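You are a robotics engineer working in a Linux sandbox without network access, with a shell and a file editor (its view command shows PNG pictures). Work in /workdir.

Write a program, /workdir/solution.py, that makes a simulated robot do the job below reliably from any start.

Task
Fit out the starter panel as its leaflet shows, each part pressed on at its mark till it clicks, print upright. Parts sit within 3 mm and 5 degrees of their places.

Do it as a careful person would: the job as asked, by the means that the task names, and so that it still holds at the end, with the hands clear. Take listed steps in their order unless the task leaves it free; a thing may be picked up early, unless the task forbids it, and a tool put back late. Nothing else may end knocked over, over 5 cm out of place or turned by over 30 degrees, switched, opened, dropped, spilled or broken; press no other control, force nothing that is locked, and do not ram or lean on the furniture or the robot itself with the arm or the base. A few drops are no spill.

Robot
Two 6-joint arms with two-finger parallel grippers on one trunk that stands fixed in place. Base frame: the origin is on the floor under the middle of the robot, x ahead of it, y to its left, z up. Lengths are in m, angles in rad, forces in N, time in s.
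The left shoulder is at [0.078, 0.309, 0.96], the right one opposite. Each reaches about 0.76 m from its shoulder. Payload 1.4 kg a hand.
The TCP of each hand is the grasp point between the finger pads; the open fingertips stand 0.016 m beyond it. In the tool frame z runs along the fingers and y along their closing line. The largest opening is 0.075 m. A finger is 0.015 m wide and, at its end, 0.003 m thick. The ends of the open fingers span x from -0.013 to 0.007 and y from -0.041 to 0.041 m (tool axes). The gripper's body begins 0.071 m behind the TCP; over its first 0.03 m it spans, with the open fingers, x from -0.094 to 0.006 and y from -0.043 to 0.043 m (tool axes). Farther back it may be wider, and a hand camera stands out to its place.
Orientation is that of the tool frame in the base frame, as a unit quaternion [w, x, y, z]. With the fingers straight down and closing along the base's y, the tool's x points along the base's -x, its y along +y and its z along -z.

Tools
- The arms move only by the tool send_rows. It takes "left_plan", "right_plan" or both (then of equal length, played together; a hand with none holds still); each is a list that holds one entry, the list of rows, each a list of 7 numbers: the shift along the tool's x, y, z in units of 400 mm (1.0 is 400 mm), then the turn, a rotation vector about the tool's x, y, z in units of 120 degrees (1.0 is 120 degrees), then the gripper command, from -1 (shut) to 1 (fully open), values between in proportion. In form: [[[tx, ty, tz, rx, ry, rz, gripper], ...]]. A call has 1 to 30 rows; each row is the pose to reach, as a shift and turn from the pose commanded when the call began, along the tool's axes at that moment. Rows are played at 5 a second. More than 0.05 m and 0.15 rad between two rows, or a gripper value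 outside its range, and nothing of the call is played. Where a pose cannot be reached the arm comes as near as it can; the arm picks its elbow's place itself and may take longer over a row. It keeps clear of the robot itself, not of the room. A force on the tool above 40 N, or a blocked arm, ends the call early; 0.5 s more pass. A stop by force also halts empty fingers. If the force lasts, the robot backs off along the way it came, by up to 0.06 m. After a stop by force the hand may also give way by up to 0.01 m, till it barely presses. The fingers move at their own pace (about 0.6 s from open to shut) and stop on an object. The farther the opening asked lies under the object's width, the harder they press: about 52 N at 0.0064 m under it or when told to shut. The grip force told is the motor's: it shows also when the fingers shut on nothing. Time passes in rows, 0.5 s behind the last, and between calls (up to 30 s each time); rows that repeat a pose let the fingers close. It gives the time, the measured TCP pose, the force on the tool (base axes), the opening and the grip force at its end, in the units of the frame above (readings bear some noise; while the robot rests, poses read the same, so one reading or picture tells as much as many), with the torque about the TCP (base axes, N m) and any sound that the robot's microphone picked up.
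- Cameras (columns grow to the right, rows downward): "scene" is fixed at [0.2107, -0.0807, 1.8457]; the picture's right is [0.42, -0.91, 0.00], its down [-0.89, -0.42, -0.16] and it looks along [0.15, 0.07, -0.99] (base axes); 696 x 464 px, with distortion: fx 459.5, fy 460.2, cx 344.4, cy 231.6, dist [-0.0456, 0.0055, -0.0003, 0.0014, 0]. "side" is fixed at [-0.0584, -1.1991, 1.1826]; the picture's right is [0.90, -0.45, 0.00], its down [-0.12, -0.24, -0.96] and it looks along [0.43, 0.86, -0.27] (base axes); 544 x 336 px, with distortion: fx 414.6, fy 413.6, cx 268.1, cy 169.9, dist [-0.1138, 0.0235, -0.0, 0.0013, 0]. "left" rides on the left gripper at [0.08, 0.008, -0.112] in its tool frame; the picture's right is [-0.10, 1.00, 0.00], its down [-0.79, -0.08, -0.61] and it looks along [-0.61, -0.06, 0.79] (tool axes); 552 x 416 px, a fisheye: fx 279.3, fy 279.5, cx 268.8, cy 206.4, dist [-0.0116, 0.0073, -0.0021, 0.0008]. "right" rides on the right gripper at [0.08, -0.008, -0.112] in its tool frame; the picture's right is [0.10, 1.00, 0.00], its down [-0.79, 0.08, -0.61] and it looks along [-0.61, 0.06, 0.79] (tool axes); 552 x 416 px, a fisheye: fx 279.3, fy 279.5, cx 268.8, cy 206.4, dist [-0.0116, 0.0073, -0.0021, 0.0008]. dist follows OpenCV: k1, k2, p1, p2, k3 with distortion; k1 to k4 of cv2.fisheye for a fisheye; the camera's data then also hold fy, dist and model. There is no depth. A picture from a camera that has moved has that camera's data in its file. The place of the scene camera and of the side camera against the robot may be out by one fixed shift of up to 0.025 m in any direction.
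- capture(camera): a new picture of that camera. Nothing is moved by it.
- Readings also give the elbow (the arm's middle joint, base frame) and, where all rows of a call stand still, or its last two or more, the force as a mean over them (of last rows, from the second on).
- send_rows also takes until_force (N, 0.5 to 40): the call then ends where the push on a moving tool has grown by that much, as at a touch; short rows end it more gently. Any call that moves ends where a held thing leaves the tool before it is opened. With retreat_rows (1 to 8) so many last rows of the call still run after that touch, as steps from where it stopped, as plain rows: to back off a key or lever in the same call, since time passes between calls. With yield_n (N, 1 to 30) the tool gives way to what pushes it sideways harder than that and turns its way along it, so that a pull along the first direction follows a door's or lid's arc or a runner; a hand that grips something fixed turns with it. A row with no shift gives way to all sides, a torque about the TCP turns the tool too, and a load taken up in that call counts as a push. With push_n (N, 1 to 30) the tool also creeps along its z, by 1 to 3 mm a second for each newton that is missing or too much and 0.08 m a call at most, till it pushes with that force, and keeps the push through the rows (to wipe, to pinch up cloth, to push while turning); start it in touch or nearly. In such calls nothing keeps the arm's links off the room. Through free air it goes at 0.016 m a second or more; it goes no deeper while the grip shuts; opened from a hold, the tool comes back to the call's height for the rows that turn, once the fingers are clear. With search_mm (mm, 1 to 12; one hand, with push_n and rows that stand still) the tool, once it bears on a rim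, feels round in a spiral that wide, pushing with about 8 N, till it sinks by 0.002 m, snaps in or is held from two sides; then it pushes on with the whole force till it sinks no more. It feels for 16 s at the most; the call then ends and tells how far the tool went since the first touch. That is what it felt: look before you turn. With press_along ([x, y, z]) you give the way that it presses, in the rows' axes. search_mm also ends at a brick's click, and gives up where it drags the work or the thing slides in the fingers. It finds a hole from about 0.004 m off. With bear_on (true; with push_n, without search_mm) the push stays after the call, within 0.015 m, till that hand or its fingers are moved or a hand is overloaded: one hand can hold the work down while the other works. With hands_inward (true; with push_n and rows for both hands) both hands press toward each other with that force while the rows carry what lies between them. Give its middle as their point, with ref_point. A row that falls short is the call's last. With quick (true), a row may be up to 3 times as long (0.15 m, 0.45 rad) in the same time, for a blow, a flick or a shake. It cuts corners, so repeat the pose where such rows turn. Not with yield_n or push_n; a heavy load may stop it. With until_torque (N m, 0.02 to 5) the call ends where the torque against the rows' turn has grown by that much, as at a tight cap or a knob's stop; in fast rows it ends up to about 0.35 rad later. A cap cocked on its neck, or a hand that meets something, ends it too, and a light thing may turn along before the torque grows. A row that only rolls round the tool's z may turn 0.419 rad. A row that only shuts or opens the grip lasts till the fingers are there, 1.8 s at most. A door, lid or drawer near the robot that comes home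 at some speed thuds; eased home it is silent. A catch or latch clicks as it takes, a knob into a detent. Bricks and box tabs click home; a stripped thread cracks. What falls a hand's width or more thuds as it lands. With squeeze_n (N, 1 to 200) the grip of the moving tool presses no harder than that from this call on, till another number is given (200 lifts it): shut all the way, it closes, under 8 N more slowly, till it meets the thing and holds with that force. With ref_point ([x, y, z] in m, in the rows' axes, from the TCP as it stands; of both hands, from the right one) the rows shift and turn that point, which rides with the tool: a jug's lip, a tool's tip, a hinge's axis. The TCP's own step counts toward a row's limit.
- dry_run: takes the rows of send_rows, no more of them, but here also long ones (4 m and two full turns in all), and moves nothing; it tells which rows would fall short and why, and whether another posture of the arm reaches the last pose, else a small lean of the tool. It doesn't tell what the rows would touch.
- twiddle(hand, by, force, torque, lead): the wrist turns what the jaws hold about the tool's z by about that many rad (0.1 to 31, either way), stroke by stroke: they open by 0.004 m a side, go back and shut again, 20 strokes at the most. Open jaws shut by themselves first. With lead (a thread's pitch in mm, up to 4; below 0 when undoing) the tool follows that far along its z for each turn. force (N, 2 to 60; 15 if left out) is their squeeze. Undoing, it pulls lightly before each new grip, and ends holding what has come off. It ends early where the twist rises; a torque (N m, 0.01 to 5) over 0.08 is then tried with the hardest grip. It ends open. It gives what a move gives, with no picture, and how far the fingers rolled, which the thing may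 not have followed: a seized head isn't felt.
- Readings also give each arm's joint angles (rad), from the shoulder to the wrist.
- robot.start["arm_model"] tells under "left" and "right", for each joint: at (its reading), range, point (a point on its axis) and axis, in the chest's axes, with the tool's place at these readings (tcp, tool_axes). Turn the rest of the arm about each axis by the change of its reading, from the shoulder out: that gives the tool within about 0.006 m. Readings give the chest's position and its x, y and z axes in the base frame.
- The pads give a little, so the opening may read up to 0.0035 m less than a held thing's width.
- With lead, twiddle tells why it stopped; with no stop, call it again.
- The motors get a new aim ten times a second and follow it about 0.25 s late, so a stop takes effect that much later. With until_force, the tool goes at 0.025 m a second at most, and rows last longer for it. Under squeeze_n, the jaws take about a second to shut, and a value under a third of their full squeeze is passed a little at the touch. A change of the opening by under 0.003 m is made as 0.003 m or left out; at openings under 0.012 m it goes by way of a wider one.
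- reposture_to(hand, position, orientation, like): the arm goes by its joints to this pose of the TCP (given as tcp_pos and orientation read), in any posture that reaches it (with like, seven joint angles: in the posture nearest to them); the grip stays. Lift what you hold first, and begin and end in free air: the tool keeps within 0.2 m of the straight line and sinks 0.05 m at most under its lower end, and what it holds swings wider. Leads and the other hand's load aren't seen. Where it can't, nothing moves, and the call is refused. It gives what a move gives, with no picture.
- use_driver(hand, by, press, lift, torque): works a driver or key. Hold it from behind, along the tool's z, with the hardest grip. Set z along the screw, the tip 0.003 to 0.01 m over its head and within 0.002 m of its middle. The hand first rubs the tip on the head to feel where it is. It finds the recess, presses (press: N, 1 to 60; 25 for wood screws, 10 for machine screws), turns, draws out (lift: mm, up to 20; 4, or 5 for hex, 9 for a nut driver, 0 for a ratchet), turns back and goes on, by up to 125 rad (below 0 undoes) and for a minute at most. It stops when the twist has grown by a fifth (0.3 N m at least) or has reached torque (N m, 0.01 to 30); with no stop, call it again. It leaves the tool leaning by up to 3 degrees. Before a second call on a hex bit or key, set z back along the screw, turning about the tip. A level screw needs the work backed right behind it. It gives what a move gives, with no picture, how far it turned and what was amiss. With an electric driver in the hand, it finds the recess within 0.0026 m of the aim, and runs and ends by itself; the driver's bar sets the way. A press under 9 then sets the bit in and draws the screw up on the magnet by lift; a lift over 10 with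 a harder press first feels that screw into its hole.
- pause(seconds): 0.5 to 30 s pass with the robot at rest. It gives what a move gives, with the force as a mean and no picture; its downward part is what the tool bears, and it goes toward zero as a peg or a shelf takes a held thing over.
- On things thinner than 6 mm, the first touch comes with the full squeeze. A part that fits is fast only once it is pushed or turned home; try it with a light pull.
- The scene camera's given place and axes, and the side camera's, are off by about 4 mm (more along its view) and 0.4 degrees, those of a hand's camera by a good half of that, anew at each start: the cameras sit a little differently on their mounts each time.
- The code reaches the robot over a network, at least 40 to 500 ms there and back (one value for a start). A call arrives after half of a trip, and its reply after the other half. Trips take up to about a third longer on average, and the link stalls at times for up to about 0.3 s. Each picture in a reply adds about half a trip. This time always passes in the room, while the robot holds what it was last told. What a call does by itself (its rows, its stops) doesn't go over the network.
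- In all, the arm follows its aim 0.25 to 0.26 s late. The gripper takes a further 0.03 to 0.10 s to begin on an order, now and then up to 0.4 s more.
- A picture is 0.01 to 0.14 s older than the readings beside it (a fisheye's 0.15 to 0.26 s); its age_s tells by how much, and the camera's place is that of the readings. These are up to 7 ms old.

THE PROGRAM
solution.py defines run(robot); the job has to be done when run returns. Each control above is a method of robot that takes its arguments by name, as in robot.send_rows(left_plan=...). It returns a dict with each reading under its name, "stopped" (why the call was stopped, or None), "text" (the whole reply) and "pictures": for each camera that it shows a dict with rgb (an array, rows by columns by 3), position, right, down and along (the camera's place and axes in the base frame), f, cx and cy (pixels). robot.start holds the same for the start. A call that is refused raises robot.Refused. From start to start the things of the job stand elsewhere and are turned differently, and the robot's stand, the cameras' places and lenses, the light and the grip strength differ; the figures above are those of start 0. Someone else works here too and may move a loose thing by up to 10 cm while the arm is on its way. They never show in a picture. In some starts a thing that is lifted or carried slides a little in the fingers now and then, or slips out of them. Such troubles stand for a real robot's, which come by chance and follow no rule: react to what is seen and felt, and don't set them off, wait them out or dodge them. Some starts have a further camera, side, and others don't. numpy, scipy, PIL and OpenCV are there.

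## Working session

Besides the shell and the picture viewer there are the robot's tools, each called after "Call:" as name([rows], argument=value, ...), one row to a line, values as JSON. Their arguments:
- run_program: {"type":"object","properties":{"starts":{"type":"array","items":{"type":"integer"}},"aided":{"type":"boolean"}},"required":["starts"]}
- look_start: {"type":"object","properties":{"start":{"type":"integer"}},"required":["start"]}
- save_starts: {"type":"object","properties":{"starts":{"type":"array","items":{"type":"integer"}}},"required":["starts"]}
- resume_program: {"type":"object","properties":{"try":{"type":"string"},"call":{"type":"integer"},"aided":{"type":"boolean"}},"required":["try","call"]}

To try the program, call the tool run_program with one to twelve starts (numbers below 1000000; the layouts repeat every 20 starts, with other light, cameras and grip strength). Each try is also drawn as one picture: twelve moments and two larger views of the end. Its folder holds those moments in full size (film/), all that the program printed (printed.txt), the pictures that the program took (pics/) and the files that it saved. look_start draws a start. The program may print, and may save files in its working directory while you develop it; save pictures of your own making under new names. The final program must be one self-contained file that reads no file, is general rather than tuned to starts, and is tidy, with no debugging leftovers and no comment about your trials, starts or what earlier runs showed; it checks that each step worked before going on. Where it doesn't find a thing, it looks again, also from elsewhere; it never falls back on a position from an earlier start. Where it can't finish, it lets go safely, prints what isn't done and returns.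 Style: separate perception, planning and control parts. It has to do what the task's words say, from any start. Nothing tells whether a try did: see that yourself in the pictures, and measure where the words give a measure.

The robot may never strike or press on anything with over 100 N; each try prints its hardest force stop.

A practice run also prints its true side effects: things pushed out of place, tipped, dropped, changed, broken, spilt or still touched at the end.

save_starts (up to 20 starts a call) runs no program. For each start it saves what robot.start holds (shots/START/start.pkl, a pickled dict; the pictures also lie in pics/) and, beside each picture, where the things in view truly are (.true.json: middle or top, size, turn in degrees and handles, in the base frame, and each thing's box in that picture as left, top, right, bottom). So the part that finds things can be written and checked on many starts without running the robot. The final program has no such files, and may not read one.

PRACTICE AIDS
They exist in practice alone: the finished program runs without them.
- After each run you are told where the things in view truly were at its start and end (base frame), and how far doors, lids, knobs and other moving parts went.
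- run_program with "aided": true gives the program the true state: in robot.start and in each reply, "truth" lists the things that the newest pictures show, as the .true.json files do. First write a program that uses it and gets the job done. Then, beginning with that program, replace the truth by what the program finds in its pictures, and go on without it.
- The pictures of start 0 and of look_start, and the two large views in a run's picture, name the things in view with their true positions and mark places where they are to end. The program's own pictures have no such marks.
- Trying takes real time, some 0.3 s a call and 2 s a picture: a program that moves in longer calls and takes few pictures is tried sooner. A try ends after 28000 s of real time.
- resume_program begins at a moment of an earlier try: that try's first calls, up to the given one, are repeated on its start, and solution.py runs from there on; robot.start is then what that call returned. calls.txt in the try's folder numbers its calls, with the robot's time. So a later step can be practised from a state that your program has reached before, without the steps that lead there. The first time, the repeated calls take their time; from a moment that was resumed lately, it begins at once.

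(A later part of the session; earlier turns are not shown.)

View /workdir/runs/024_start120/film.png

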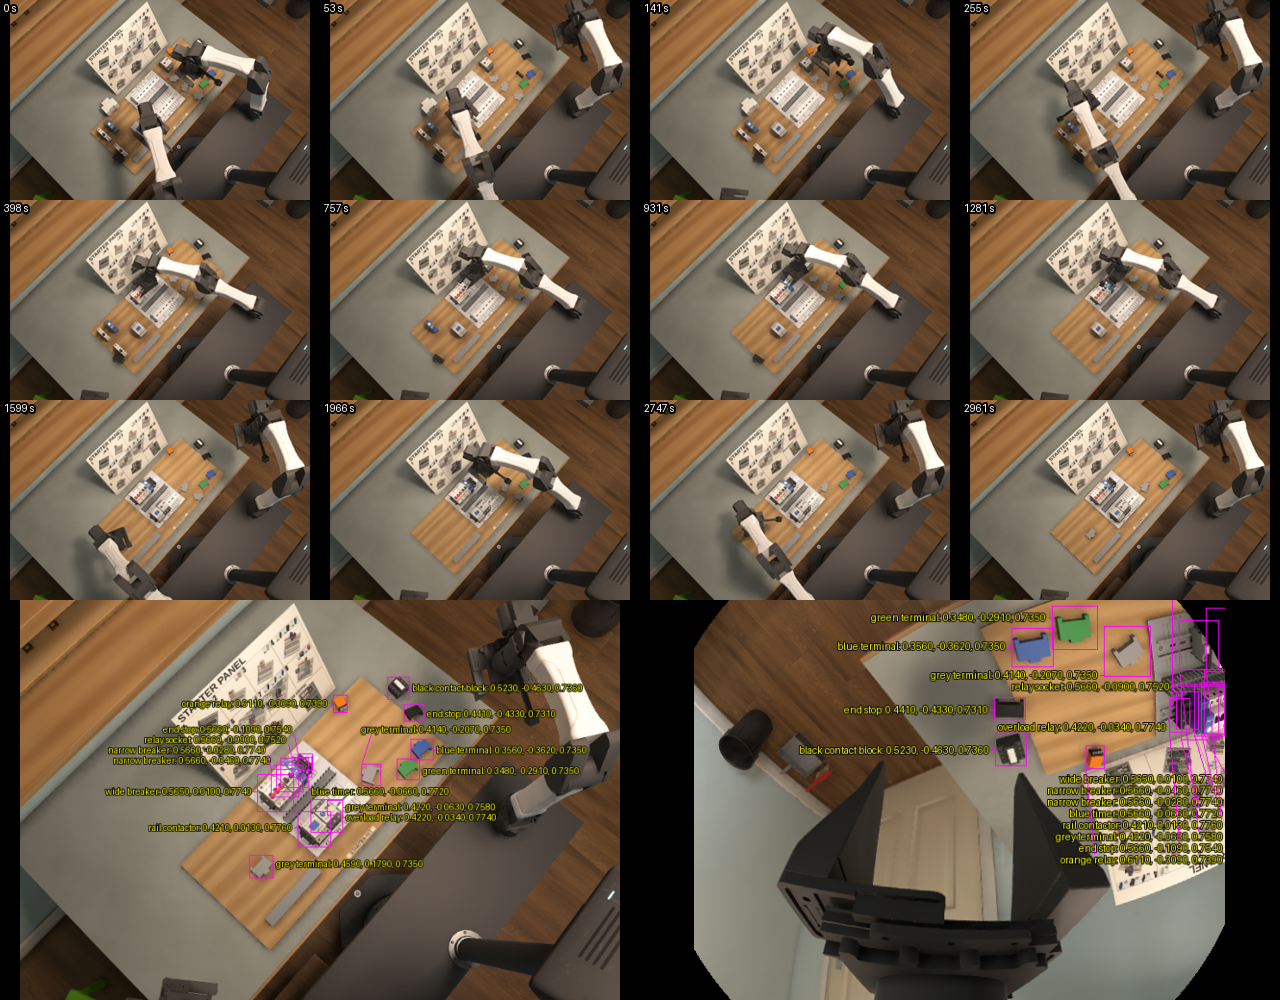

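View /workdir/runs/024_start136/film.png

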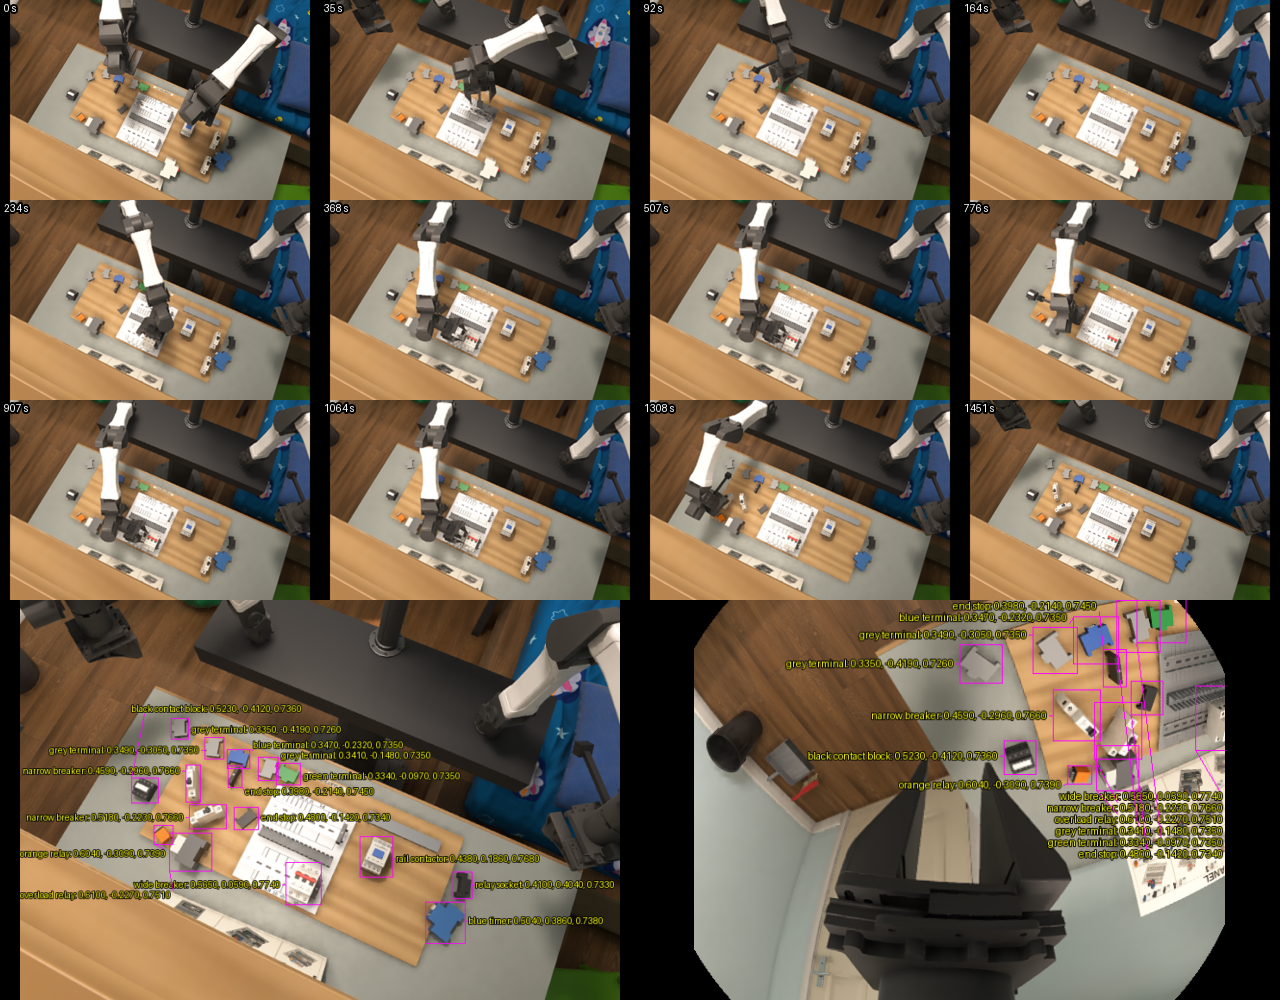

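```bash
cd /workdir && cat src/l_*.py
```

```text
# =============================================================================
# Control: looking, picking, setting down and pressing on
# =============================================================================

EMPTY_GAP = 3 * MM
THIN_ALLOWANCE = 0.4 * MM * X  # for the left arm, which draws thin parts a little its way as it presses
DITHERS = np.array([(0, 0, 0), (-1, 0.4, 0), (1, -0.4, 0), (-0.5, -0.7, 0), (0.5, 0.7, 0)]) * MM


class Workcell:
    """Both arms and the scene.  One arm works at a time, while the other is parked."""

    def __init__(self, robot):
        self.robot, self.scene, self.ear = robot, Scene(), Ear()
        self.arms = {hand: Arm(robot, hand, self.ear) for hand in HANDS}
        self.arm = self.arms["left"]
        self.load = self.hold = None
        self.suspects, self.astray = [], False
        self.stand, self.stand_offsets = inverse(pose(about(Z, -90), (0.45, 0, 0.74))), {}
        self.random = np.random.default_rng(0)

    @property
    def foot(self):
        """The held part's origin in the tool frame."""
        return inverse(self.hold.grasp)[:3, 3]

    @property
    def clicks(self):
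        """Above zero once the held part has clicked, below zero if a fitted part has come off."""
        return self.ear.count - len(self.scene.fitted)

    @property
    def calibrations(self):
        return {hand: arm.calibration for hand, arm in self.arms.items()}

    def planner(self):
        """A planner for the part in the hand."""
        return Planner(self.calibrations, self.scene.obstacles(self.load), self.load, self.hold)

    # ---- getting about

    def space(self, arm, wary=False):
        """What an arm has to keep clear of; `wary` adds all places where an unseen part may be."""
        return Space(arm.calibration, self.scene.obstacles(self.load) + [UNSURVEYED] * wary)

    def use(self, hand):
        if self.arm is not self.arms[hand]:
            self.park()
            self.arm = self.arms[hand]
            self.arm.aim = None
        return self.arm

    def park(self):
        if np.abs(self.arm.q - PARKED).max() > 0.1:
            self.travel(PARKED)

    def travel(self, q, wary=False):
        arm = self.arm
        load = Body(self.load.shape, inverse(self.hold.grasp)) if self.load else None
        way = self.space(arm, wary).route(arm.q, q, max(arm.gap, arm.opening), load)
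        if way is None:
            raise Setback(f"the {arm.hand} arm has no free way")
        arm.correction = pose()
        arm.follow(way, 0.7 if load else 1.0)

    def back_off(self):
        """Raise the hand a little, as far as the arm's reach and the robot's own body let it."""
        arm = self.arm
        q = np.array([arm.joints(shift(share * HOVER * way_out(arm.tool)) @ arm.tool) for share in (1, 0.7, 0.4)])
        free = (joint_slack(q) > 0) & (self.space(arm).spheres(q, arm.gap)[2] > -5 * MM)
        if free.any():
            arm.follow([q[free.argmax()]], 0.35)

    # ---- looking

    def look(self):
        """A picture from the working hand, placed in the world."""
        arm, calibration = self.arm, self.arm.calibration
        arm.correction = pose()
        view = View(self.robot.capture(camera=arm.hand)["pictures"][arm.hand], arm.tool @ calibration.mount)
        view.block_hand(arm.tool, arm.gap)
        self.place_load()
        note(before=view.T)
        fit, holds = self.scene.register(view, 2 * calibration.doubt(arm.q))
        if holds:
            calibration.learn(arm.q, arm.drift, view.T, fit.information)
        arm.correction = view.T @ inverse(calibration.mount) @ inverse(arm.tool)
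        self.place_load()
        note(look=(self, view))
        if self.scene.parts and fit.weight.sum() > 60 and fit.match < 0.33:
            self.astray = True
            raise Setback("the panel isn't where it was")
        return view

    def place_load(self):
        if self.load:
            self.load.T = self.arm.tool @ inverse(self.hold.grasp)

    def allow_shift(self, distance):
        for calibration in self.calibrations.values():
            calibration.loosen(distance)

    def look_at(self, point, distance, merit):
        """Look at a point from the viewpoint that a function of the readings and lines of sight rates best."""
        for extra in (0, 0.04, 0.08):
            q, sights = self.space(self.arm, True).viewpoints(np.array(point), distance + extra)
            if len(q):
                self.arm.opening = FULL_GAP
                self.travel(q[merit(q, sights).argmax()], True)
                return [self.look()]
        return []

    def find_panel(self, *searches):
        """With the arms parked, place the robot roughly in the world, by the fixed camera."""
        picture = self.robot.capture(camera="scene")["pictures"]["scene"]
        for search in searches:
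            self.stand = inverse(search_panel(View(picture, self.stand @ camera_pose(picture)), *search)) @ self.stand

    def find_panel_again(self):
        """Find out how the board has been moved."""
        self.back_off()
        self.park()
        self.find_panel((0.15, [0], range(-30, 31, 4), 12 * MM), (0.03, [0], np.arange(-3, 3.1, 0.5), 4 * MM))
        self.scene.leave_behind(self.stand @ self.stand_offsets[self.arm.hand] @ inverse(self.arm.calibration.base))
        for hand, calibration in self.calibrations.items():
            note("  RELOCATE", to_twist(self.stand @ self.stand_offsets[hand] @ inverse(calibration.base)) * 1000)
            calibration.relocate(self.stand @ self.stand_offsets[hand])
        self.astray = False

    def calibrate(self, hand):
        """Look at the panel in postures as unlike each other as may be."""
        arm, postures, views = self.use(hand), [], []

        def merit(q, sights):
            novelty = [np.linalg.norm((q - other) * (1, 1, 1, 1, 1, 0.6), axis=1) for other in postures]
            return -4 * sights[:, 2] + (np.min(novelty, 0) if postures else -0.3 * np.abs(q[:, 5]))

        for x, y, distance in ((0, 0, 0.36), (0.03, 0, 0.33)) + ((0.05, -0.03, 0.3),) * 3 + ((0.1, 0, 0.3),):
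            views += self.look_at((arm.kinematics.sign * x, y, 0), distance, merit)
            postures.append(arm.q)
        return views

    def scan(self, hand, spots, distance=0.29):
        """Look down on each of these spots; after the first survey, never twice from the same place."""
        arm = self.use(hand)

        def merit(q, sights):
            return -6 * sights[:, 2] - 0.3 * np.abs(q - arm.q).max(1) - 0.5 * np.abs(arm.calibration.tool(q)[:, 0, 0])

        spots = spots + self.random.uniform(-0.025, 0.025, np.shape(spots)) * bool(self.scene.parts)
        return [view for x, y in spots for view in self.look_at((x, y, 0), distance, merit)]

    def scan_side(self, hand):
        spots = [(0.18, 0.16), (0.19, 0.02), (0.19, -0.13), (0.29, -0.07), (0.29, 0.08), (0.38, 0.14), (0.39, 0), (0.38, -0.14)]
        return self.scan(hand, np.array(spots) * (self.arms[hand].kinematics.sign, 1))

    def start_up(self):
        """Find the panel, learn the arms' errors, and find the parts and the leaflet."""
        mounts = {hand: inverse(arm.told) @ camera_pose(self.robot.start["pictures"][hand]) for hand, arm in self.arms.items()}
        for hand in HANDS:
            self.use(hand).follow([PARKED])
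        self.find_panel((0.25, np.arange(-0.1, 0.11, 0.05), range(-30, 31, 5), 12 * MM),
                        (0.03, np.arange(-0.04, 0.041, 0.01), range(-3, 4), 6 * MM))
        for hand, arm in self.arms.items():
            arm.calibration = Calibration(arm.kinematics, self.stand, mounts[hand])
        views = []
        for hand, calibration in self.calibrations.items():
            own = self.calibrate(hand) + self.scan_side(hand)
            calibration.fingertips = find_fingertips(own, calibration.mount)
            calibration.solve()
            self.stand_offsets[hand] = inverse(self.stand) @ calibration.base
            views += own
        self.scene.leaflet = find_leaflet(views)
        self.scene.revise(views, WHOLE_TABLE)

    def search(self, point, least=0.47):
        """Look anew at the surroundings of a point, and at the whole table if a part stays missing."""
        note("  SEARCH", point * 1000, [k.name for k in self.scene.missing])
        ring = np.array([(0, 0), (0.06, 0.06), (0.06, -0.06), (-0.06, -0.06), (-0.06, 0.06)])
        hand = self.arm.hand if abs(point[0]) < 0.08 else HANDS[int(point[0] > 0)]
        views = self.scan(hand, point[:2] + ring, 0.27)
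        self.scene.revise(views, point[:2] + np.outer(SIDES, (0.18, 0.18)))
        if self.scene.missing:
            views += self.scan(hand, 1.3 * ring + (0, -0.03)) + self.scan_side(hand) + self.scan_side(HANDS[hand == HANDS[0]])
            self.scene.revise(views, WHOLE_TABLE, least)

    def watch_load(self):
        """Look how the part lies in the hand, and where that is."""
        view = self.look()
        if self.arm.gap < EMPTY_GAP or not self.scene.track_load(view, self.arm.tool, self.load):
            raise Setback(f"the {self.load.kind.name} doesn't show in the hand as it was taken")
        self.hold = self.hold._replace(grasp=inverse(self.load.T) @ self.arm.tool)
        note(held_T=self.load.T)
        return view

    def miss(self, T):
        """By what twist, about its own origin and in the world's axes, the held part misses a pose."""
        self.place_load()
        return to_twist(shift(-T[:3, 3]) @ self.load.T @ pose(T[:3, :3].T))

    # ---- handling

    def check_pick(self, part, hold):
        """Look whether a part, and those round it, are still where a hold can take it."""
        view, scene = self.look(), self.scene
        if not scene.confirm([view], part) and scene.shown(view, part) > 0.3:
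            raise Setback(f"the {part.kind.name} isn't where it was")
        if not Planner(self.calibrations, scene.obstacles(part), part).allows(hold):
            raise Setback(f"the {part.kind.name} can't be taken that way after all")
        strays = [other for other in scene.strays(view, part.middle) if other not in self.suspects]
        if strays:
            self.suspects += strays
            raise Setback(f"the {strays[0].kind.name} near the {part.kind.name} isn't where it was")

    def grasp(self, part, hold):
        """From above, bring the fingers round a part, clear of its shoulders till the last, and shut them."""
        arm = self.arm
        arm.steer(approach(part, hold, 14 * MM, SHOULDER_ROOM), 3 * MM)
        self.check_pick(part, hold)
        arm.steer(part.T @ hold.reach, 1.8 * MM)
        slide = to_twist(inverse(part.T @ hold.reach @ shift(PAD)) @ arm.tool @ shift(PAD)) * (1, 0, 1, 0, 1, 0)
        arm.grip(0)
        note("   gap %.1f of %.1f" % (arm.gap * 1000, hold.width * 1000))
        if abs(arm.gap - hold.width) > 4 * MM:
            raise Setback(f"the fingers didn't shut on the {part.kind.name} as they should")
        self.load, self.hold = part, hold._replace(grasp=hold.grasp @ shift(PAD) @ from_twist(slide) @ shift(-PAD))
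        arm.burden = part.kind.weight
        part.visited.append(part.T)

    def pick(self, part, hold):
        arm = self.use(hold.hand)
        arm.opening = hold.opening
        self.travel(arm.calibration.joints(approach(part, hold, HOVER, SHOULDER_ROOM)))
        self.check_pick(part, hold)
        try:
            self.grasp(part, hold)
        except Setback:
            arm.grip(hold.opening)
            raise
        finally:
            self.back_off()
        self.watch_load()

    def bring(self, T, tolerance, weights=PLAIN_WEIGHTS, rounds=1):
        """Steer the held part to a nearby pose, and look whether it is there."""
        for _ in range(rounds):
            self.arm.steer(T @ self.hold.grasp, 0.8 * tolerance, 8 * MM, self.foot, weights)
            self.look()
            note("   at", self.miss(T) * 1000, "%.1f" % (np.linalg.norm(weights @ self.miss(T)) * 1000), held_T=self.load.T)
            if np.linalg.norm(weights @ self.miss(T)) < tolerance:
                break

    def let_go(self):
        self.arm.burden = 0.0
        self.arm.grip(self.arm.gap + JAW_ROOM)
        self.load = self.hold = None
        self.back_off()

    def set_down(self, T):
        arm, part = self.arm, self.load
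        self.travel(arm.calibration.joints(shift(HOVER * Z) @ T @ self.hold.grasp))
        try:
            self.bring(shift(7 * MM * Z) @ T, 3 * MM, rounds=2)
        except Setback:
            if self.miss(T)[2] > 18 * MM:
                part.visited.append(T)
                raise
        arm.lower(self.foot, part.corners[:, 2].min() - BOARD_Z)
        arm.press(self.foot, -3 * Z)
        self.place_load()
        self.let_go()
        if not self.scene.confirm([self.look()], part):
            raise Setback(f"the {part.kind.name} didn't stay as it was set down")

    def enter(self, goal, rim, leeway):
        """Line the held part up just over the rim of its seat, lower it, and feel for the place where it catches."""
        jacobian, size = self.arm.jacobian(self.foot), self.load.shape.size
        slant = 2.5 * MM * jacobian[:3, 1] / jacobian[2, 1]
        slant[0] = max(slant[0], 0.2 * MM - leeway)
        weights = sliding_weights(jacobian, 0.25, (0.02, 0.04, np.clip(2.2 * size[0], 0.025, 0.1)))
        self.bring(shift(rim * Z + slant) @ goal, 0.75 * MM, weights, rounds=3)
        self.arm.lower(self.foot, self.miss(goal)[2] - rim + 3.5 * MM)
        note("   low", self.miss(goal) * 1000)
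        self.arm.stir(self.foot, -self.miss(goal)[:2])

    def press_home(self, seat, bias):
        """Press harder and harder, leaning a little towards the middle of the seat, till the part clicks or strays."""
        lean = np.clip(-1500 * self.miss(seat)[:2], -2, 2) + (bias, 0)
        for force in np.linspace(12, HARDEST_PRESS, 4):
            note("   F%.0f" % force, self.miss(seat) * 1000)
            if self.clicks or np.abs(self.miss(seat)[:2]).max() > 6 * MM:
                break
            self.arm.press(self.foot, np.r_[lean, -force])
        note(*["   click at", self.arm.torques @ np.linalg.pinv(self.arm.jacobian(self.foot)[:3])] * (self.clicks > 0))
        self.arm.relax()

    def stays_down(self, height):
        """Pull at the held part by aiming the soft arm that much higher; tells whether the part holds against that."""
        arm, start = self.arm, self.arm.tool
        arm.follow([arm.joints(shift(height * Z) @ start)], 0.2)
        note("   pull %.0f rose %.1f" % (height * 1000, (arm.tool[2, 3] - start[2, 3]) * 1000))
        if arm.tool[2, 3] - start[2, 3] > 4 * MM + height / 5:
            return False
        arm.relax()
        return True

    def grip_higher(self):
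        """Take a part that has caught on its seat a little higher up, in case the fingertips stand on something."""
        arm = self.arm
        arm.grip(arm.gap + 6 * MM)
        with contextlib.suppress(Setback):
            arm.steer(shift(5 * MM * Z) @ self.load.T @ self.hold.grasp, 1.5 * MM)
        arm.grip(0)
        note("   HIGHER", to_twist(inverse(self.hold.grasp) @ inverse(self.load.T) @ arm.tool) * 1000, arm.gap)
        slide = to_twist(inverse(self.load.T @ self.hold.grasp) @ arm.tool) * (1, 0, 1, 0, 1, 0)
        self.hold = self.hold._replace(grasp=self.hold.grasp @ from_twist(slide))

    def press_on(self, step, seat):
        """Press the held part on till it clicks; where it doesn't, lift it off and try again a little to the side."""
        arm, part = self.arm, self.load
        over, bias = shift(10 * MM * X + HOVER * Z) @ seat, 0.0
        allowance = THIN_ALLOWANCE * (arm.hand == "left" and part.shape.size[0] < 13 * MM)
        self.travel(arm.calibration.joints(over @ self.hold.grasp))
        for dither in DITHERS:
            self.ear.count -= max(self.clicks, 0)
            if self.clicks:
                raise Setback("a fitted part has come off")
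            view = self.watch_load()
            if not self.planner().can_press(seat):
                raise Setback(f"the {part.kind.name} has slid in the fingers")
            if step.base:
                self.scene.confirm([view], self.scene.fitted_for(step.base), 0.3)
            goal, leeway = plan_seat(self.scene, step, seat)
            middle = goal if step.base else shift(allowance) @ seat
            note("   goal", to_twist(inverse(seat) @ goal) * 1000, "leeway %.1f" % (leeway * 1000), goal=(goal, step.rim))
            self.bring(shift(4 * MM * X + (step.rim + 8 * MM) * Z) @ goal, 3 * MM)
            self.enter(shift(dither + allowance) @ goal, step.rim, leeway)
            self.press_home(middle, bias)
            if self.clicks > 0:
                break
            self.look()
            miss = self.miss(goal)[:3]
            note("   stuck", self.miss(goal) * 1000, "bias %.1f" % bias)
            if miss[2] < step.rim - 2.5 * MM:
                bias = np.clip(bias - 1500 * miss[0], -4, 2)
            if np.abs(miss).max() < 3.5 * MM and self.stays_down(15 * MM):
                self.grip_higher()
                self.press_home(middle, bias)
                if self.clicks > 0:
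                    break
                if self.stays_down(HOVER):
                    print(f"The {part.kind.name} holds against a hard pull, though no click was heard.")
                    break
            arm.follow([arm.joints(over @ self.hold.grasp)], 0.35)
        else:
            raise Setback(f"the {part.kind.name} didn't click")
        self.leave_on(step)
        self.check_seated(part)
        note("   SEATED", part.kind.name, to_twist(shift(-seat[:3, 3]) @ part.T @ pose(seat[:3, :3].T)) * 1000)

    def leave_on(self, step):
        """Let go of the held part, which is fast on its seat."""
        self.load.T, self.load.step = step.seat, step
        self.ear.count = len(self.scene.fitted)
        self.let_go()

    def check_seated(self, part):
        """Look whether a part that has clicked has stayed on, from above if the hand hides it."""
        if not self.scene.confirm([self.look()], part):
            views = self.scan(self.arm.hand, part.middle[:2] + np.outer(SIDES, (0.04, 0.02)))
            if any(self.scene.plain_in(view, part) for view in views) and not self.scene.confirm(views, part):
                part.step = None
                raise Setback(f"the {part.kind.name} came off again")

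    def carry_out(self, planned, step):
        """Pick a part up and take it where it goes best as it really lies in the hand."""
        part = planned.part
        self.allow_shift(0.7 * MM)
        self.pick(part, planned.hold)
        move = self.planner().onward(step)
        note("   then", move.pressing, "%.1f" % move.cost, move.destination[:3, 3] * 1000, "z", (move.destination @ self.hold.grasp)[:3, 2])
        if np.isinf(move.cost):
            raise Setback(f"the {part.kind.name} lies badly in the hand")
        if move.pressing:
            self.press_on(step, move.destination)
        else:
            self.set_down(move.destination)
            if planned.pressing:
                part.fumbled.append(planned.hold.reach)

    def recover(self, step):
        """Put things straight between two moves: let go of a part that has clicked, count the fitted part next to
        the work as loose if one has popped, set any other part down, or look for it if the hand has lost it."""
        if self.load and (self.load.step or self.clicks > 0 and np.abs(self.miss(step.seat)[:3]).max() < 10 * MM):
            self.leave_on(step)
        while self.clicks < 0 and self.scene.fitted:
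            note("  BLAME")
            min(self.scene.fitted, key=lambda part: part.distance(apply(step.seat, step.kind.shape.middle))).step = None
        if self.astray:
            self.find_panel_again()
        if not self.load:
            return
        self.arm.grip(0)
        if self.arm.gap < EMPTY_GAP:
            self.scene.parts.remove(self.load)
            self.load, self.hold, self.arm.burden = None, None, 0.0
            self.back_off()
            self.search(self.arm.tool[:3, 3])
        else:
            self.back_off()
            with contextlib.suppress(Setback):
                self.watch_load()
            self.set_down(self.planner().aside(step.seat).destination)


# =============================================================================
# The job
# =============================================================================

def do_step(cell, step, most_moves=24, most_dead_ends=3):
    """Work at one step of the leaflet till it is done or an earlier one has come undone; tells whether it came to that."""
    scene, before = cell.scene, cell.scene.fitted
    spared, doubtful, dead_ends = [], None, 0
    for _ in range(most_moves):
        move = None
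        try:
            cell.recover(step)
            if scene.fitted != before or dead_ends > most_dead_ends:
                break
            if doubtful is not None:
                cell.search(doubtful, 0.5 - 0.03 * dead_ends)
                doubtful = None
            move = plan_step(cell.calibrations, scene, step, spared)
            if move:
                note(move=(step, move))
                spared.append(move.part)
                cell.carry_out(move, step)
            else:
                note("  DEAD END")
                doubtful = next((part.middle for part in scene.loose if part.kind is step.kind), np.zeros(3))
                spared, dead_ends = [], dead_ends + 1
        except Setback as setback:
            print(f"Fitting the {step.kind.name}: {setback}.")
            note("  SETBACK", setback, setback=1)
            cell.allow_shift(3 * MM)
            if move:
                move.part.fumbled.append(move.hold.reach)
                doubtful = None if cell.load else move.part.middle
    return scene.fitted != before


def finish(cell, step):
    """Put down whatever is still in a hand, and take the hands clear."""
    for _ in range(3):
        try:
            cell.recover(step)
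            return cell.park()
        except Setback as setback:
            print(f"Clearing the hands: {setback}.")


def run(robot):
    cell, step = Workcell(robot), STEPS[0]
    try:
        cell.start_up()
    except Setback as setback:
        print(f"Looking over the table: {setback}.")
    else:
        for _ in range(2 * len(STEPS)):
            step = cell.scene.open_steps[0]
            if not do_step(cell, step) or not cell.scene.open_steps:
                break
        finish(cell, step)
    left = ", ".join(step.kind.name for step in cell.scene.open_steps)
    print(f"Not fitted: {left}." if left else "The panel is fitted out.")
```

```bash
cd /workdir && cat src/k_*.py src/i_*.py
```

```text
# =============================================================================
# Control: one arm, steered by its joints
# =============================================================================

class Setback(Exception):
    """A step went wrong in a way that a fresh look and another attempt may mend."""


class Ear:
    """Counts the parts that were heard to click home, less those that were heard to pop off."""

    def __init__(self):
        self.count = 0

    def listen(self, reply):
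        for sound in re.findall("snap|click|pop", str(reply.get("heard"))):
            self.count += -1 if sound == "pop" else 1


class Lag:
    """How far ahead of the soft, sticky joints their aims have to be; learnt from moves through free air.

    The unknowns, six of each: the joints' friction, their droop, and an offset of the commanded pose."""

    FRICTION = np.array([3.5, 5.5, 7, 9.5, 10.5, 11]) * 0.001
    SIGMA = np.r_[0.3 * FRICTION, [0.003] * 6, [0.7 * MM] * 3, [0.002] * 3]
    FRICTION_BY_LOAD = np.array([0.1, 0.125, 0.1, 0.08, 0.11, 0.1])
    DROOP_BY_WEIGHT = np.array([0, 0.03, 0, 0, 0.06, 0])

    def __init__(self, kinematics):
        self.kinematics = kinematics
        self.values, self.covariance = np.r_[self.FRICTION, np.zeros(12)], np.diag(self.SIGMA ** 2)

    def _slopes(self, q, direction):
        return np.c_[np.diag(direction), np.eye(6), np.linalg.pinv(self.kinematics.jacobian(q, PAD))]

    def lead(self, q, direction, torques):
        """For joints to move in these directions (0: to rest easy) while they put these torques on a load."""
        weight = self.kinematics.weight_torques(q)
        effort = torques - self.DROOP_BY_WEIGHT * weight + direction * self.FRICTION_BY_LOAD * np.abs(weight - torques)
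        return self._slopes(q, direction) @ self.values + effort / JOINT_STIFFNESS

    def learn(self, q, direction, surprise):
        slopes, surprise = self._slopes(q, direction)[direction != 0], surprise[direction != 0]
        noise = (slopes[:, 12:] * self.SIGMA[12:] ** 2) @ slopes[:, 12:].T + 0.0015 ** 2 * np.eye(len(slopes))
        self.covariance += np.diag((0.07 * self.SIGMA) ** 2)
        spread = slopes @ self.covariance @ slopes.T
        misfit = surprise @ np.linalg.solve(spread + noise, surprise)
        gain = self.covariance @ slopes.T @ np.linalg.inv(spread + noise * max(misfit / 12, 1) ** 2)
        self.values += gain @ surprise
        self.covariance -= gain @ slopes @ self.covariance


class Arm:
    """Sends rows that make the joints follow given angles."""

    REST = np.zeros(6)

    def __init__(self, robot, hand, ear):
        self.robot, self.hand, self.ear = robot, hand, ear
        self.kinematics = Kinematics(hand)
        self.lag, self.calibration, self.correction = Lag(self.kinematics), None, pose()
        self.q, self.drift, self.torques = np.zeros((3, 6))
        self.aim, self.opening, self.burden = None, FULL_GAP, 0.0
        self.read(robot.start)

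    def read(self, reply):
        """Take in a reply.  The joints read in coarse steps; the places of the tool and the elbow refine them."""
        w, *xyz = reply[self.hand + "_orientation"]
        self.told = pose(Rotation.from_quat([*xyz, w]).as_matrix(), reply[self.hand + "_tcp_pos"])
        q = self.kinematics.refine(np.delete(reply[self.hand + "_joint angles"], 2), self.told[:3, 3], reply[self.hand + "_elbow"])
        self.drift = np.clip(self.drift + (q - self.q) / 0.002, -1, 1)
        self.q, self.gap = q, reply[self.hand + "_finger_gap"]
        self.ear.listen(reply)

    @property
    def tool(self):
        """The tool's pose in the world, as corrected by the last picture."""
        return self.correction @ self.calibration.tool(self.q, self.drift, self.torques)

    @property
    def centred(self):
        """The readings with each joint in the middle of its play."""
        return self.q - self._play(self.q, self.drift)

    def joints(self, tool):
        return self.calibration.joints(inverse(self.correction) @ tool)

    def jacobian(self, point):
        return self.calibration.jacobian(self.q, point)

    def _play(self, q, direction):
        return self.calibration.true_angles(q) - self.calibration.true_angles(q, direction) if self.calibration else 0

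    def _aim(self, q, direction):
        lifting = self.burden * self.kinematics.jacobian(q, PAD)[2]
        return q + self._play(q, direction) + self.lag.lead(q, direction, self.torques + lifting)

    def _resume(self):
        """Command the pose that the arm has, so that rows count from a known pose again."""
        self.aim, T = self.q, self.kinematics.forward(self.q)
        x, y, z, w = Rotation.from_matrix(T[:3, :3]).as_quat().tolist()
        with contextlib.suppress(self.robot.Refused):
            self.read(self.robot.reposture_to(hand=self.hand, position=T[:3, 3].tolist(), orientation=[w, x, y, z],
                                              like=np.insert(self.q, 2, 0).tolist()))

    def _send(self, aims, pace=1.0):
        """Lead the joints' aims through these angles, at that share of the top speed."""
        if self.aim is None:
            self._resume()
        steps, last = [], self.aim
        for aim in np.clip(aims, JOINT_LOW + 0.003, JOINT_HIGH - 0.003):
            poses = self.kinematics.forward(np.linspace(last, aim, 9))
            moves = np.linalg.inv(poses[:-1]) @ poses[1:]
            size = max(np.linalg.norm(moves[:, :3, 3], axis=1).max() / 0.046,
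                       np.linalg.norm(rotvec(moves[:, :3, :3]), axis=1).max() / 0.135)
            steps += list(np.linspace(last, aim, int(8 * size / pace) + 2)[1:])
            last = aim
        for first in range(0, len(steps), 20):
            chunk = steps[first:first + 20]
            moves = inverse(self.kinematics.forward(self.aim)) @ self.kinematics.forward(chunk)
            rows = np.c_[moves[:, :3, 3] / 0.4, rotvec(moves[:, :3, :3]) / np.radians(120),
                         np.full(len(chunk), np.clip(2 * self.opening / FULL_GAP - 1, -1, 1))]
            try:
                reply = self.robot.send_rows(**{self.hand + "_plan": [rows.tolist()]})
            except self.robot.Refused as refusal:
                raise Setback(f"the {self.hand} arm refused a move: {refusal}") from None
            self.read(reply)
            self.aim = chunk[-1]
            if reply["stopped"] or any("out of reach" in key for key in reply):
                self.aim, self.torques = None, self.REST
                raise Setback(f"the {self.hand} arm fell short: {reply['stopped'] or 'out of reach'}")

    def follow(self, waypoints, pace=1.0):
        """Move through free air along these readings."""
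        self.torques = self.REST
        aims, last = [], self.centred
        for q in waypoints:
            travel = q - last
            direction = np.clip(travel / 0.004, -1, 1)
            under_way = last + travel * min(0.03 / (np.abs(travel).max() + 1e-9), 0.3)
            aims += [self._aim(under_way, direction), self._aim(q, direction)]
            last = q
        self._send(aims + aims[-1:] * 2, pace)
        note(follow=(self.hand, last - travel, last, self.aim, self.q))
        note("f%.1f" % (apart(self.kinematics.forward(last), self.kinematics.forward(self.centred))[0] * 1000), end=" ")
        if np.abs(travel).max() > 0.2:
            self.lag.learn(last, direction * (np.abs(travel) > 0.015), last - self.centred)

    def _step(self, step, urge=0.0, pace=1.0):
        """Move some joints a little, with an extra urge against sticking, while the others rest."""
        before = self.centred
        self._send([self._aim(before + step + urge * np.sign(step), np.sign(step))] * 2, pace)
        note(nudge=(self.hand, before, before + step, self.aim, self.centred))
        return (self.centred - before) * np.sign(step) < 0.4 * np.abs(step)

    def steer(self, tool, tolerance, limit=5 * MM, point=PAD, weights=PLAIN_WEIGHTS):
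        """Go slowly to a nearby pose, till a point of the tool frame misses its place by a weighted twist this small."""
        q, urge = self.joints(tool), np.zeros(6)
        if np.abs(q - self.q).max() > 0.7:
            raise Setback(f"the {self.hand} hand's goal has moved too far")
        if self.torques.any() or np.linalg.norm(PLAIN_WEIGHTS @ self.jacobian(point) @ (q - self.centred)) > 6 * MM:
            self.follow([q], 0.35)
        for enough in [tolerance] * 6 + [max(tolerance, 3 * MM)] * 4:
            jacobian = weights @ self.jacobian(point)
            error = jacobian @ (q - self.centred)
            step = plan_nudge(jacobian, error)
            note("%.1f" % (np.linalg.norm(error) * 1000), end=" ")
            if not enough < np.linalg.norm(error) < 15 * MM or not step.any() or urge.max() > 0.007:
                break
            urge += 0.0025 * self._step(step, urge)
        if np.linalg.norm(jacobian @ (q - self.centred)) > limit:
            raise Setback(f"something is in the way of the {self.hand} hand")

    def lower(self, point, height):
        """Lower a point of the tool frame by the shoulder alone, so that its way there is certain."""
        step = SHOULDER * max(height / -self.jacobian(point)[2, 1], LEAST_STEPS[1])
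        if self._step(step).any():
            self._step(step, 0.005)

    def stir(self, point, offset):
        """Urge a point of the tool frame round a place beside it in a narrowing spiral, so lightly that anything stops it."""
        spiral = np.r_[0.3, 0.65, np.linspace(1, 0, 38)] * np.exp(1j * np.linspace(0, 7 * np.pi, 40))
        jacobian = self.jacobian(point)[:2]
        compliance = jacobian * LIGHT_JOINTS / JOINT_STIFFNESS
        forces = 1.3 * np.c_[spiral.real, spiral.imag] + np.clip(np.linalg.solve(compliance @ jacobian.T, offset), -1, 1)
        steps = forces @ compliance
        self._send([self._aim(self.centred + step, np.sign(change)) for step, change in zip(steps, np.diff(steps, axis=0, prepend=0))])

    def press(self, point, force):
        """Bear with this force (world axes) on what a point of the tool frame rests on."""
        jacobian = self.jacobian(point)
        before = self.calibration.true_angles(self.q, self.drift, self.torques)
        self.torques = force @ jacobian[:3]
        give = self.calibration.true_angles(self.q, self.drift, self.torques) - before
        self._step(SHOULDER * (max(jacobian[2] @ give, 0) / -jacobian[2, 1] + 0.002), pace=0.3)

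    def relax(self):
        self.torques = self.REST
        self._step(self.REST, pace=0.3)

    def grip(self, opening):
        if self.torques.any():
            self.relax()
        self.opening = opening
        self._send([self._aim(self.centred, self.REST)] * 5)


# =============================================================================
# Planning: which hand takes a part how, and where it sets it down to take it anew
# =============================================================================

HOVER = 0.05
JAW_ROOM, SHOULDER_ROOM, FINGER_SLIP = 14 * MM, 4 * MM, 3 * MM
HARDEST_PRESS = 31.0

# `reach` is the tool's pose in the part's frame before the fingers shut, `grasp` after.
Hold = collections.namedtuple("Hold", "hand reach opening grasp width")
Move = collections.namedtuple("Move", "part hold destination pressing cost")

# Fingers that come in askew turn the part square as they shut: (degrees, change of the tool's pose).
SKEWS = [(0, pose())] + [(abs(angle), shift(PAD) @ pose(about(axis, angle)) @ shift(-PAD))
                         for axis in (X, Z) for angle in (-18, -9, 9, 18)]


def way_out(tools):
    """Upwards, as nearly as the open fingers can leave a part that way."""
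    closing = tools[..., :3, 1]
    return unit(Z - closing * closing[..., 2:])


def approach(part, hold, height, aside):
    """A tool pose on the way to a hold: so high over it, and so far towards the part's top."""
    tool = part.T @ shift(aside * Z) @ hold.reach
    return shift(height * way_out(tool)) @ tool


class Planner:
    """Finds the easiest chain of picks and set-downs that brings one part to a goal."""

    MOVE_COST = 2.0

    def __init__(self, calibrations, obstacles, part, hold=None):
        """`hold` tells how the part is in a hand already."""
        self.spaces = {hand: Space(calibrations[hand], obstacles) for hand in HANDS}
        self.obstacles, self.part, self.hold, self.grasps = obstacles, part, hold, grasps_of(part.kind)
        self.attitude = max(ATTITUDES, key=lambda attitude: attitude[2] @ part.T[2, :3])

    def strain(self, hand, tools, widths, pressing=False, grace=0.0, degrees=0):
        """How awkward each tool pose is for an arm; infinite where it can't be had, even with `grace` less room."""
        space = self.spaces[hand]
        calibration, openings = space.calibration, self._opening(widths, degrees)
        strain = np.full(len(tools), np.inf)
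        index = np.flatnonzero((tools[:, 2, 2] < -0.25) & (np.abs(tools[:, 2, 1]) < 0.7))
        above = tools[index]
        above[:, :3, 3] += HOVER * way_out(above)
        q, q_above = calibration.joints(tools[index]), calibration.joints(above)
        slack = np.minimum(joint_slack(q), joint_slack(q_above) + 0.03)
        if pressing:
            aims = q - HARDEST_PRESS * calibration.jacobian(q, PAD)[:, 2] / JOINT_STIFFNESS
            slack = np.minimum(slack, joint_slack(aims) + 0.08)
        keep = slack > (0.03 if grace else 0.09)
        if keep.any():
            index, q, q_above, slack = index[keep], q[keep], q_above[keep], slack[keep]
            centres, radii, own = space.spheres(q, openings[index])
            near = own < 0.03
            if near.any():
                own[near] = np.minimum(own[near], space.spheres(q_above[near], openings[index][near])[2])
            ground = room(centres, radii, [BOARD, TABLE], 0.012)
            things = np.minimum(np.maximum(own, own / 4), room(centres, radii, self.obstacles, 0.018))
            cost = np.exp(-ground / (3 * MM)) + 2 * np.exp(-slack / 0.15) + 6 * (1 + tools[index, 2, :3] @ LINE_OF_SIGHT) ** 2
            lean = 1 + tools[index, 2, 2]
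            if pressing:
                edges = finger_edges(tools[index], widths[index])
                things = np.minimum(things, room(edges, 0.5 * MM, self.obstacles, 0.018))
                ground = np.minimum(ground, room(edges - FINGER_SLIP * Z, MM, self.obstacles, 0.012))
                cost += 5 * lean + 70 * lean ** 2 + 3 * np.exp((JOINT_LOW[2] - q[:, 2]) / 0.3)
            else:
                hidden = room(carry(tools[index], np.linspace(HAND_CAMERA, PAD, 10)[1:-1]), 0, self.obstacles, 3 * MM) < 2 * MM
                cost += 1.5 * lean + 3 * hidden
            lack = np.maximum(np.maximum(-ground, 0.5 * MM - things), 0)
            cost += 2.5 * np.exp(-things / (4 * MM)) + 6 * lack / MM
            strain[index] = np.where(lack < grace + (0.2 if pressing else 1.2) * MM, cost, np.inf)
        return strain

    def allows(self, hold):
        """Whether a hold, chosen earlier, will still do."""
        tools, widths = (self.part.T @ hold.reach)[None], np.array([hold.opening - JAW_ROOM])
        return np.isfinite(self.strain(hold.hand, tools, widths, grace=2 * MM)[0])

    def can_press(self, seat):
        """Whether the part can be pressed on as it lies in the hand."""
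        return np.isfinite(self._first_move(seat[None], None, 0, True).cost)

    def _table(self, hand, poses, columns, pressing=False):
        """Strain of the chosen grasps (a mask) on the part at each pose."""
        table = np.full((len(poses), len(self.grasps.T)), np.inf, np.float32)
        index = np.flatnonzero(np.broadcast_to(columns, len(self.grasps.T)))
        batch = 2500 // (len(index) + 1) + 1
        for first in range(0, len(poses) if len(index) else 0, batch):
            tools = poses[first:first + batch, None] @ self.grasps.T[index]
            widths = np.tile(self.grasps.width[index], len(tools))
            table[first:first + batch, index] = self.strain(hand, tools.reshape(-1, 4, 4), widths, pressing).reshape(len(tools), -1)
        if pressing:
            table += 80 * np.hypot(*carry(self.grasps.T, PAD[None])[:, 0, :2].T)
        return table

    def picks(self):
        """For each hand and grasp, the cost of taking the part from where it is, and the skew to do it with."""
        picks = {}
        for hand in HANDS:
            costs = []
            for degrees, skew in SKEWS:
                tools, openings = self.part.T @ self.grasps.T @ skew, self._opening(self.grasps.width, degrees)
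                cost = self.strain(hand, tools, self.grasps.width, degrees=degrees) + self.grasps.cost + self.MOVE_COST
                index = np.flatnonzero(np.isfinite(cost))
                if len(index):
                    cost[index] += self._pick_hazards(tools[index], openings[index], degrees)
                costs.append(cost)
            picks[hand] = np.min(costs, 0), np.argmin(costs, 0)
        return picks

    def _pick_hazards(self, tools, openings, degrees):
        """The cost of a hold like one that has failed, and of coming in askew."""
        cost = np.zeros(len(tools))
        for reach in self.part.fumbled:
            cost += 3 * (np.abs(carry(tools - self.part.T @ reach, np.array([PAD, HAND_CAMERA]))).max((1, 2)) < 0.025)
        if degrees:
            clear = room(hand_centres(tools, openings), HAND_MARGINS, [self.part], 5 * MM)
            cost += np.where(clear > 1.5 * MM, 1.5 + 0.1 * degrees + 2 * np.exp(-clear / (2 * MM)), np.inf)
        return cost

    @staticmethod
    def _opening(width, degrees):
        return np.minimum(width + JAW_ROOM + 0.4 * MM * degrees, FULL_GAP)

    @property
    def easiest_pick(self):
        return self.MOVE_COST if self.hold else min(costs.min() for costs, _ in self.picks.values())

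    def easiest_press(self, hand, seat):
        return self._table(hand, self._twins(seat), True, True).min()

    def _twins(self, T):
        """The poses in which the part looks the same as in this one."""
        return np.array([T, T @ HALF_TURN][:1 + self.part.kind.symmetric])

    def _usable(self, hand):
        """The grasps that a first move may have."""
        return False if self.hold else np.isfinite(self.picks[hand][0])

    def _first_move(self, poses, tables, to_go, pressing):
        """The best move to one of some poses, each with a cost that is still to come."""
        if self.hold:
            widths, grace = np.full(len(poses), self.hold.width), (1 if pressing else 3) * MM
            costs = to_go + self.strain(self.hold.hand, poses @ self.hold.grasp, widths, pressing, grace)
            return Move(self.part, self.hold, poses[costs.argmin()], pressing, costs.min() + self.MOVE_COST)
        moves = []
        for hand, (picks, skews) in self.picks.items():
            costs = picks + tables[hand] + to_go[:, None]
            row, column = np.unravel_index(costs.argmin(), costs.shape)
            grasp, width, (degrees, skew) = self.grasps.T[column], self.grasps.width[column], SKEWS[skews[column]]
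            hold = Hold(hand, grasp @ skew, self._opening(width, degrees), grasp, width)
            moves.append(Move(self.part, hold, poses[row], pressing, costs.min()))
        return min(moves, key=lambda move: move.cost)

    def resting_poses(self, attitudes, count=12):
        """Poses on free spots of the board, and their costs for being cramped or for having been tried."""
        shape = self.part.shape
        spots = np.array([(side * x, y, BOARD_Z) for side in SIDES
                          for x in np.arange(0.135, 0.331, 0.015) for y in np.arange(-0.165, 0.1, 0.015)])
        free = room(spots[:, None] + 0.01 * Z, 0, self.obstacles, 0.1)
        merit = np.minimum(free, 0.08) - 0.1 * remoteness(spots)
        poses = []
        for number in range(count):
            spot = spots[merit.argmax()]
            merit[np.linalg.norm(spots - spot, axis=1) < 0.07] = -1
            for attitude, yaw in itertools.product(attitudes, range(10 * (number % 3), 360, 30)):
                T = pose(about(Z, yaw) @ attitude, spot) @ shift(-shape.middle)
                poses.append(shift((BOARD_Z - apply(T, shape.corners)[:, 2].min()) * Z) @ T)
        poses = np.array(poses)
        points = carry(poses, shape.edge_points[::3])
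        gaps = room(points, 0, self.obstacles)
        keep = (gaps > 8 * MM) & (BOARD.distance(points * (1.01, 1.02, 0) + BOARD_Z * Z).max(1) < 0.1 * MM)
        keep[gaps.argmax()] = True
        costs = 3 * np.exp(-gaps / (8 * MM))
        for T in self.part.visited:
            for twin in self._twins(T):
                costs += 4 * (np.abs(points - apply(twin, shape.edge_points[::3])).max((1, 2)) < 0.02)
        return poses[keep], costs[keep]

    def towards(self, seat):
        """The next move that brings the part towards being pressed on at a seat; its cost is infinite if none does."""
        goals = self._twins(seat)
        ends = {hand: self._table(hand, goals, True, True) for hand in HANDS}
        best = self._first_move(goals, ends, np.zeros(len(goals)), True)
        floor = min(ends[hand].min() for hand in HANDS) + self.easiest_pick
        for stops, attitudes in ((1, ATTITUDES[:1]), (2, [np.eye(3), self.attitude]), (3, ATTITUDES[:5])):
            if np.isinf(floor) or best.cost < floor + stops * (self.MOVE_COST + 2.5):
                break
            poses, cramped = self.resting_poses(attitudes)
            tables = {hand: self._table(hand, poses, self._usable(hand) | np.isfinite(ends[hand]).any(0) | (stops > 1))
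                      for hand in HANDS}
            ahead = {hand: ends[hand].min(0) for hand in HANDS}
            for _ in range(stops):
                to_go = cramped + self.MOVE_COST + np.min(
                    [(tables[hand] + (self.grasps.cost + ahead[hand])).min(1) for hand in HANDS], 0)
                ahead = {hand: np.minimum(ahead[hand], (tables[hand] + to_go[:, None]).min(0)) for hand in HANDS}
            best = min(best, self._first_move(poses, tables, to_go, False), key=lambda move: move.cost)
        return best

    def aside(self, seat):
        """The move that sets the part down on a free and handy spot, standing if it can, and not next to a seat."""
        poses, costs = self.resting_poses([np.eye(3), self.attitude])
        tables = {hand: self._table(hand, poses, self._usable(hand)) for hand in HANDS}
        spots = poses[:, :3, 3]
        costs += 10 * remoteness(spots) + 5 * (poses[:, 2, 2] < 0.9) + 30 * np.maximum(0.18 - np.linalg.norm(spots - seat[:3, 3], axis=1), 0)
        return self._first_move(poses, tables, costs, False)

    def onward(self, step):
        """Towards a step's seat if the part is the one for it and its print has been read, else aside."""
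        return self.towards(step.seat) if self.part.kind is step.kind and self.part.print_known else self.aside(step.seat)


def remoteness(points):
    """How far points are from the places beside the panel where the hands work best."""
    return np.hypot(np.abs(points[:, 0]) - 0.22, points[:, 1] + 0.03)


def plan_seat(scene, step, seat):
    """A seat as it suits the part under it or to its left, and how much farther left the part could go."""
    if step.base:
        base = scene.fitted_for(step.base)
        upright = base.T if base.T[0, 0] > 0 else base.T @ HALF_TURN
        change = to_twist(inverse(seat) @ upright @ inverse(step.base.seat) @ seat)
        return seat @ from_twist(change * (1, 1, 0, 0, 0, 1)), np.inf
    if step.kind is COVER:
        return seat, np.inf
    edges = [(part.corners[:, 0].max() + apply(part.step.seat, part.shape.high)[0]) / 2
             for part in scene.fitted if abs(part.middle[1] - seat[1, 3]) < 0.02]
    limit = max(edges + [FIXED_STOP[1] * MM]) - apply(seat, step.kind.shape.corners)[:, 0].min()
    aside = np.clip(limit + 0.1 * MM, -0.3 * MM, 0.9 * MM)
    return shift(aside * X) @ seat, aside - limit


def plan_step(calibrations, scene, step, spared=()):
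    """The next move for a step of the leaflet, or None.  It may be that of another part: one that is in the
    way, or that this step would shut in.  `spared` are parts that were already moved for such a reason."""
    def planner(part, *without, more=()):
        return Planner(calibrations, scene.obstacles(part, *without) + list(more), part)

    def shut_in(other):
        return planner(other, more=[ghost]).easiest_pick > max(planner(other).easiest_pick + 1, 6)

    def hinders(other, part):
        hand, rest = HANDS[int(part.middle[0] > 0)], [loose for loose in scene.loose if loose is not other]
        return planner(part, *rest).easiest_press(hand, seat) > planner(part, *scene.loose).easiest_press(hand, seat) + 5

    def first_aside(parts):
        moves = (planner(part).aside(seat) for part in parts)
        return next((move for move in moves if np.isfinite(move.cost)), None)

    kind, seat = step.kind, step.seat
    ghost = Body(kind.shape, seat)
    others = [part for part in scene.loose if part not in spared]
    candidates = [part for part in scene.loose if overlap(part, [ghost]) > MM] or [part for part in scene.loose if part.kind is kind]
    if not candidates:
        return None
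    move = first_aside(other for other in nearby(ghost, others, 0.12) if other.kind is not kind and shut_in(other))
    if move:
        return move
    move = min((planner(part).onward(step) for part in candidates), key=lambda move: move.cost + 10 * (not move.part.print_known))
    if not (move.pressing and move.cost < 12):
        move = first_aside(other for other in nearby(ghost, others, 0.15) if other is not move.part and hinders(other, move.part)) or move
    if np.isfinite(move.cost):
        return move
    crowd = [(np.isinf(planner(part, other).easiest_pick), other.distance(part.middle), other)
             for part in candidates for other in nearby(part, others, 0.08) + nearby(ghost, others, 0.15) if other is not part]
    return first_aside(other for *_, other in sorted(crowd, key=lambda entry: entry[:2]))
```

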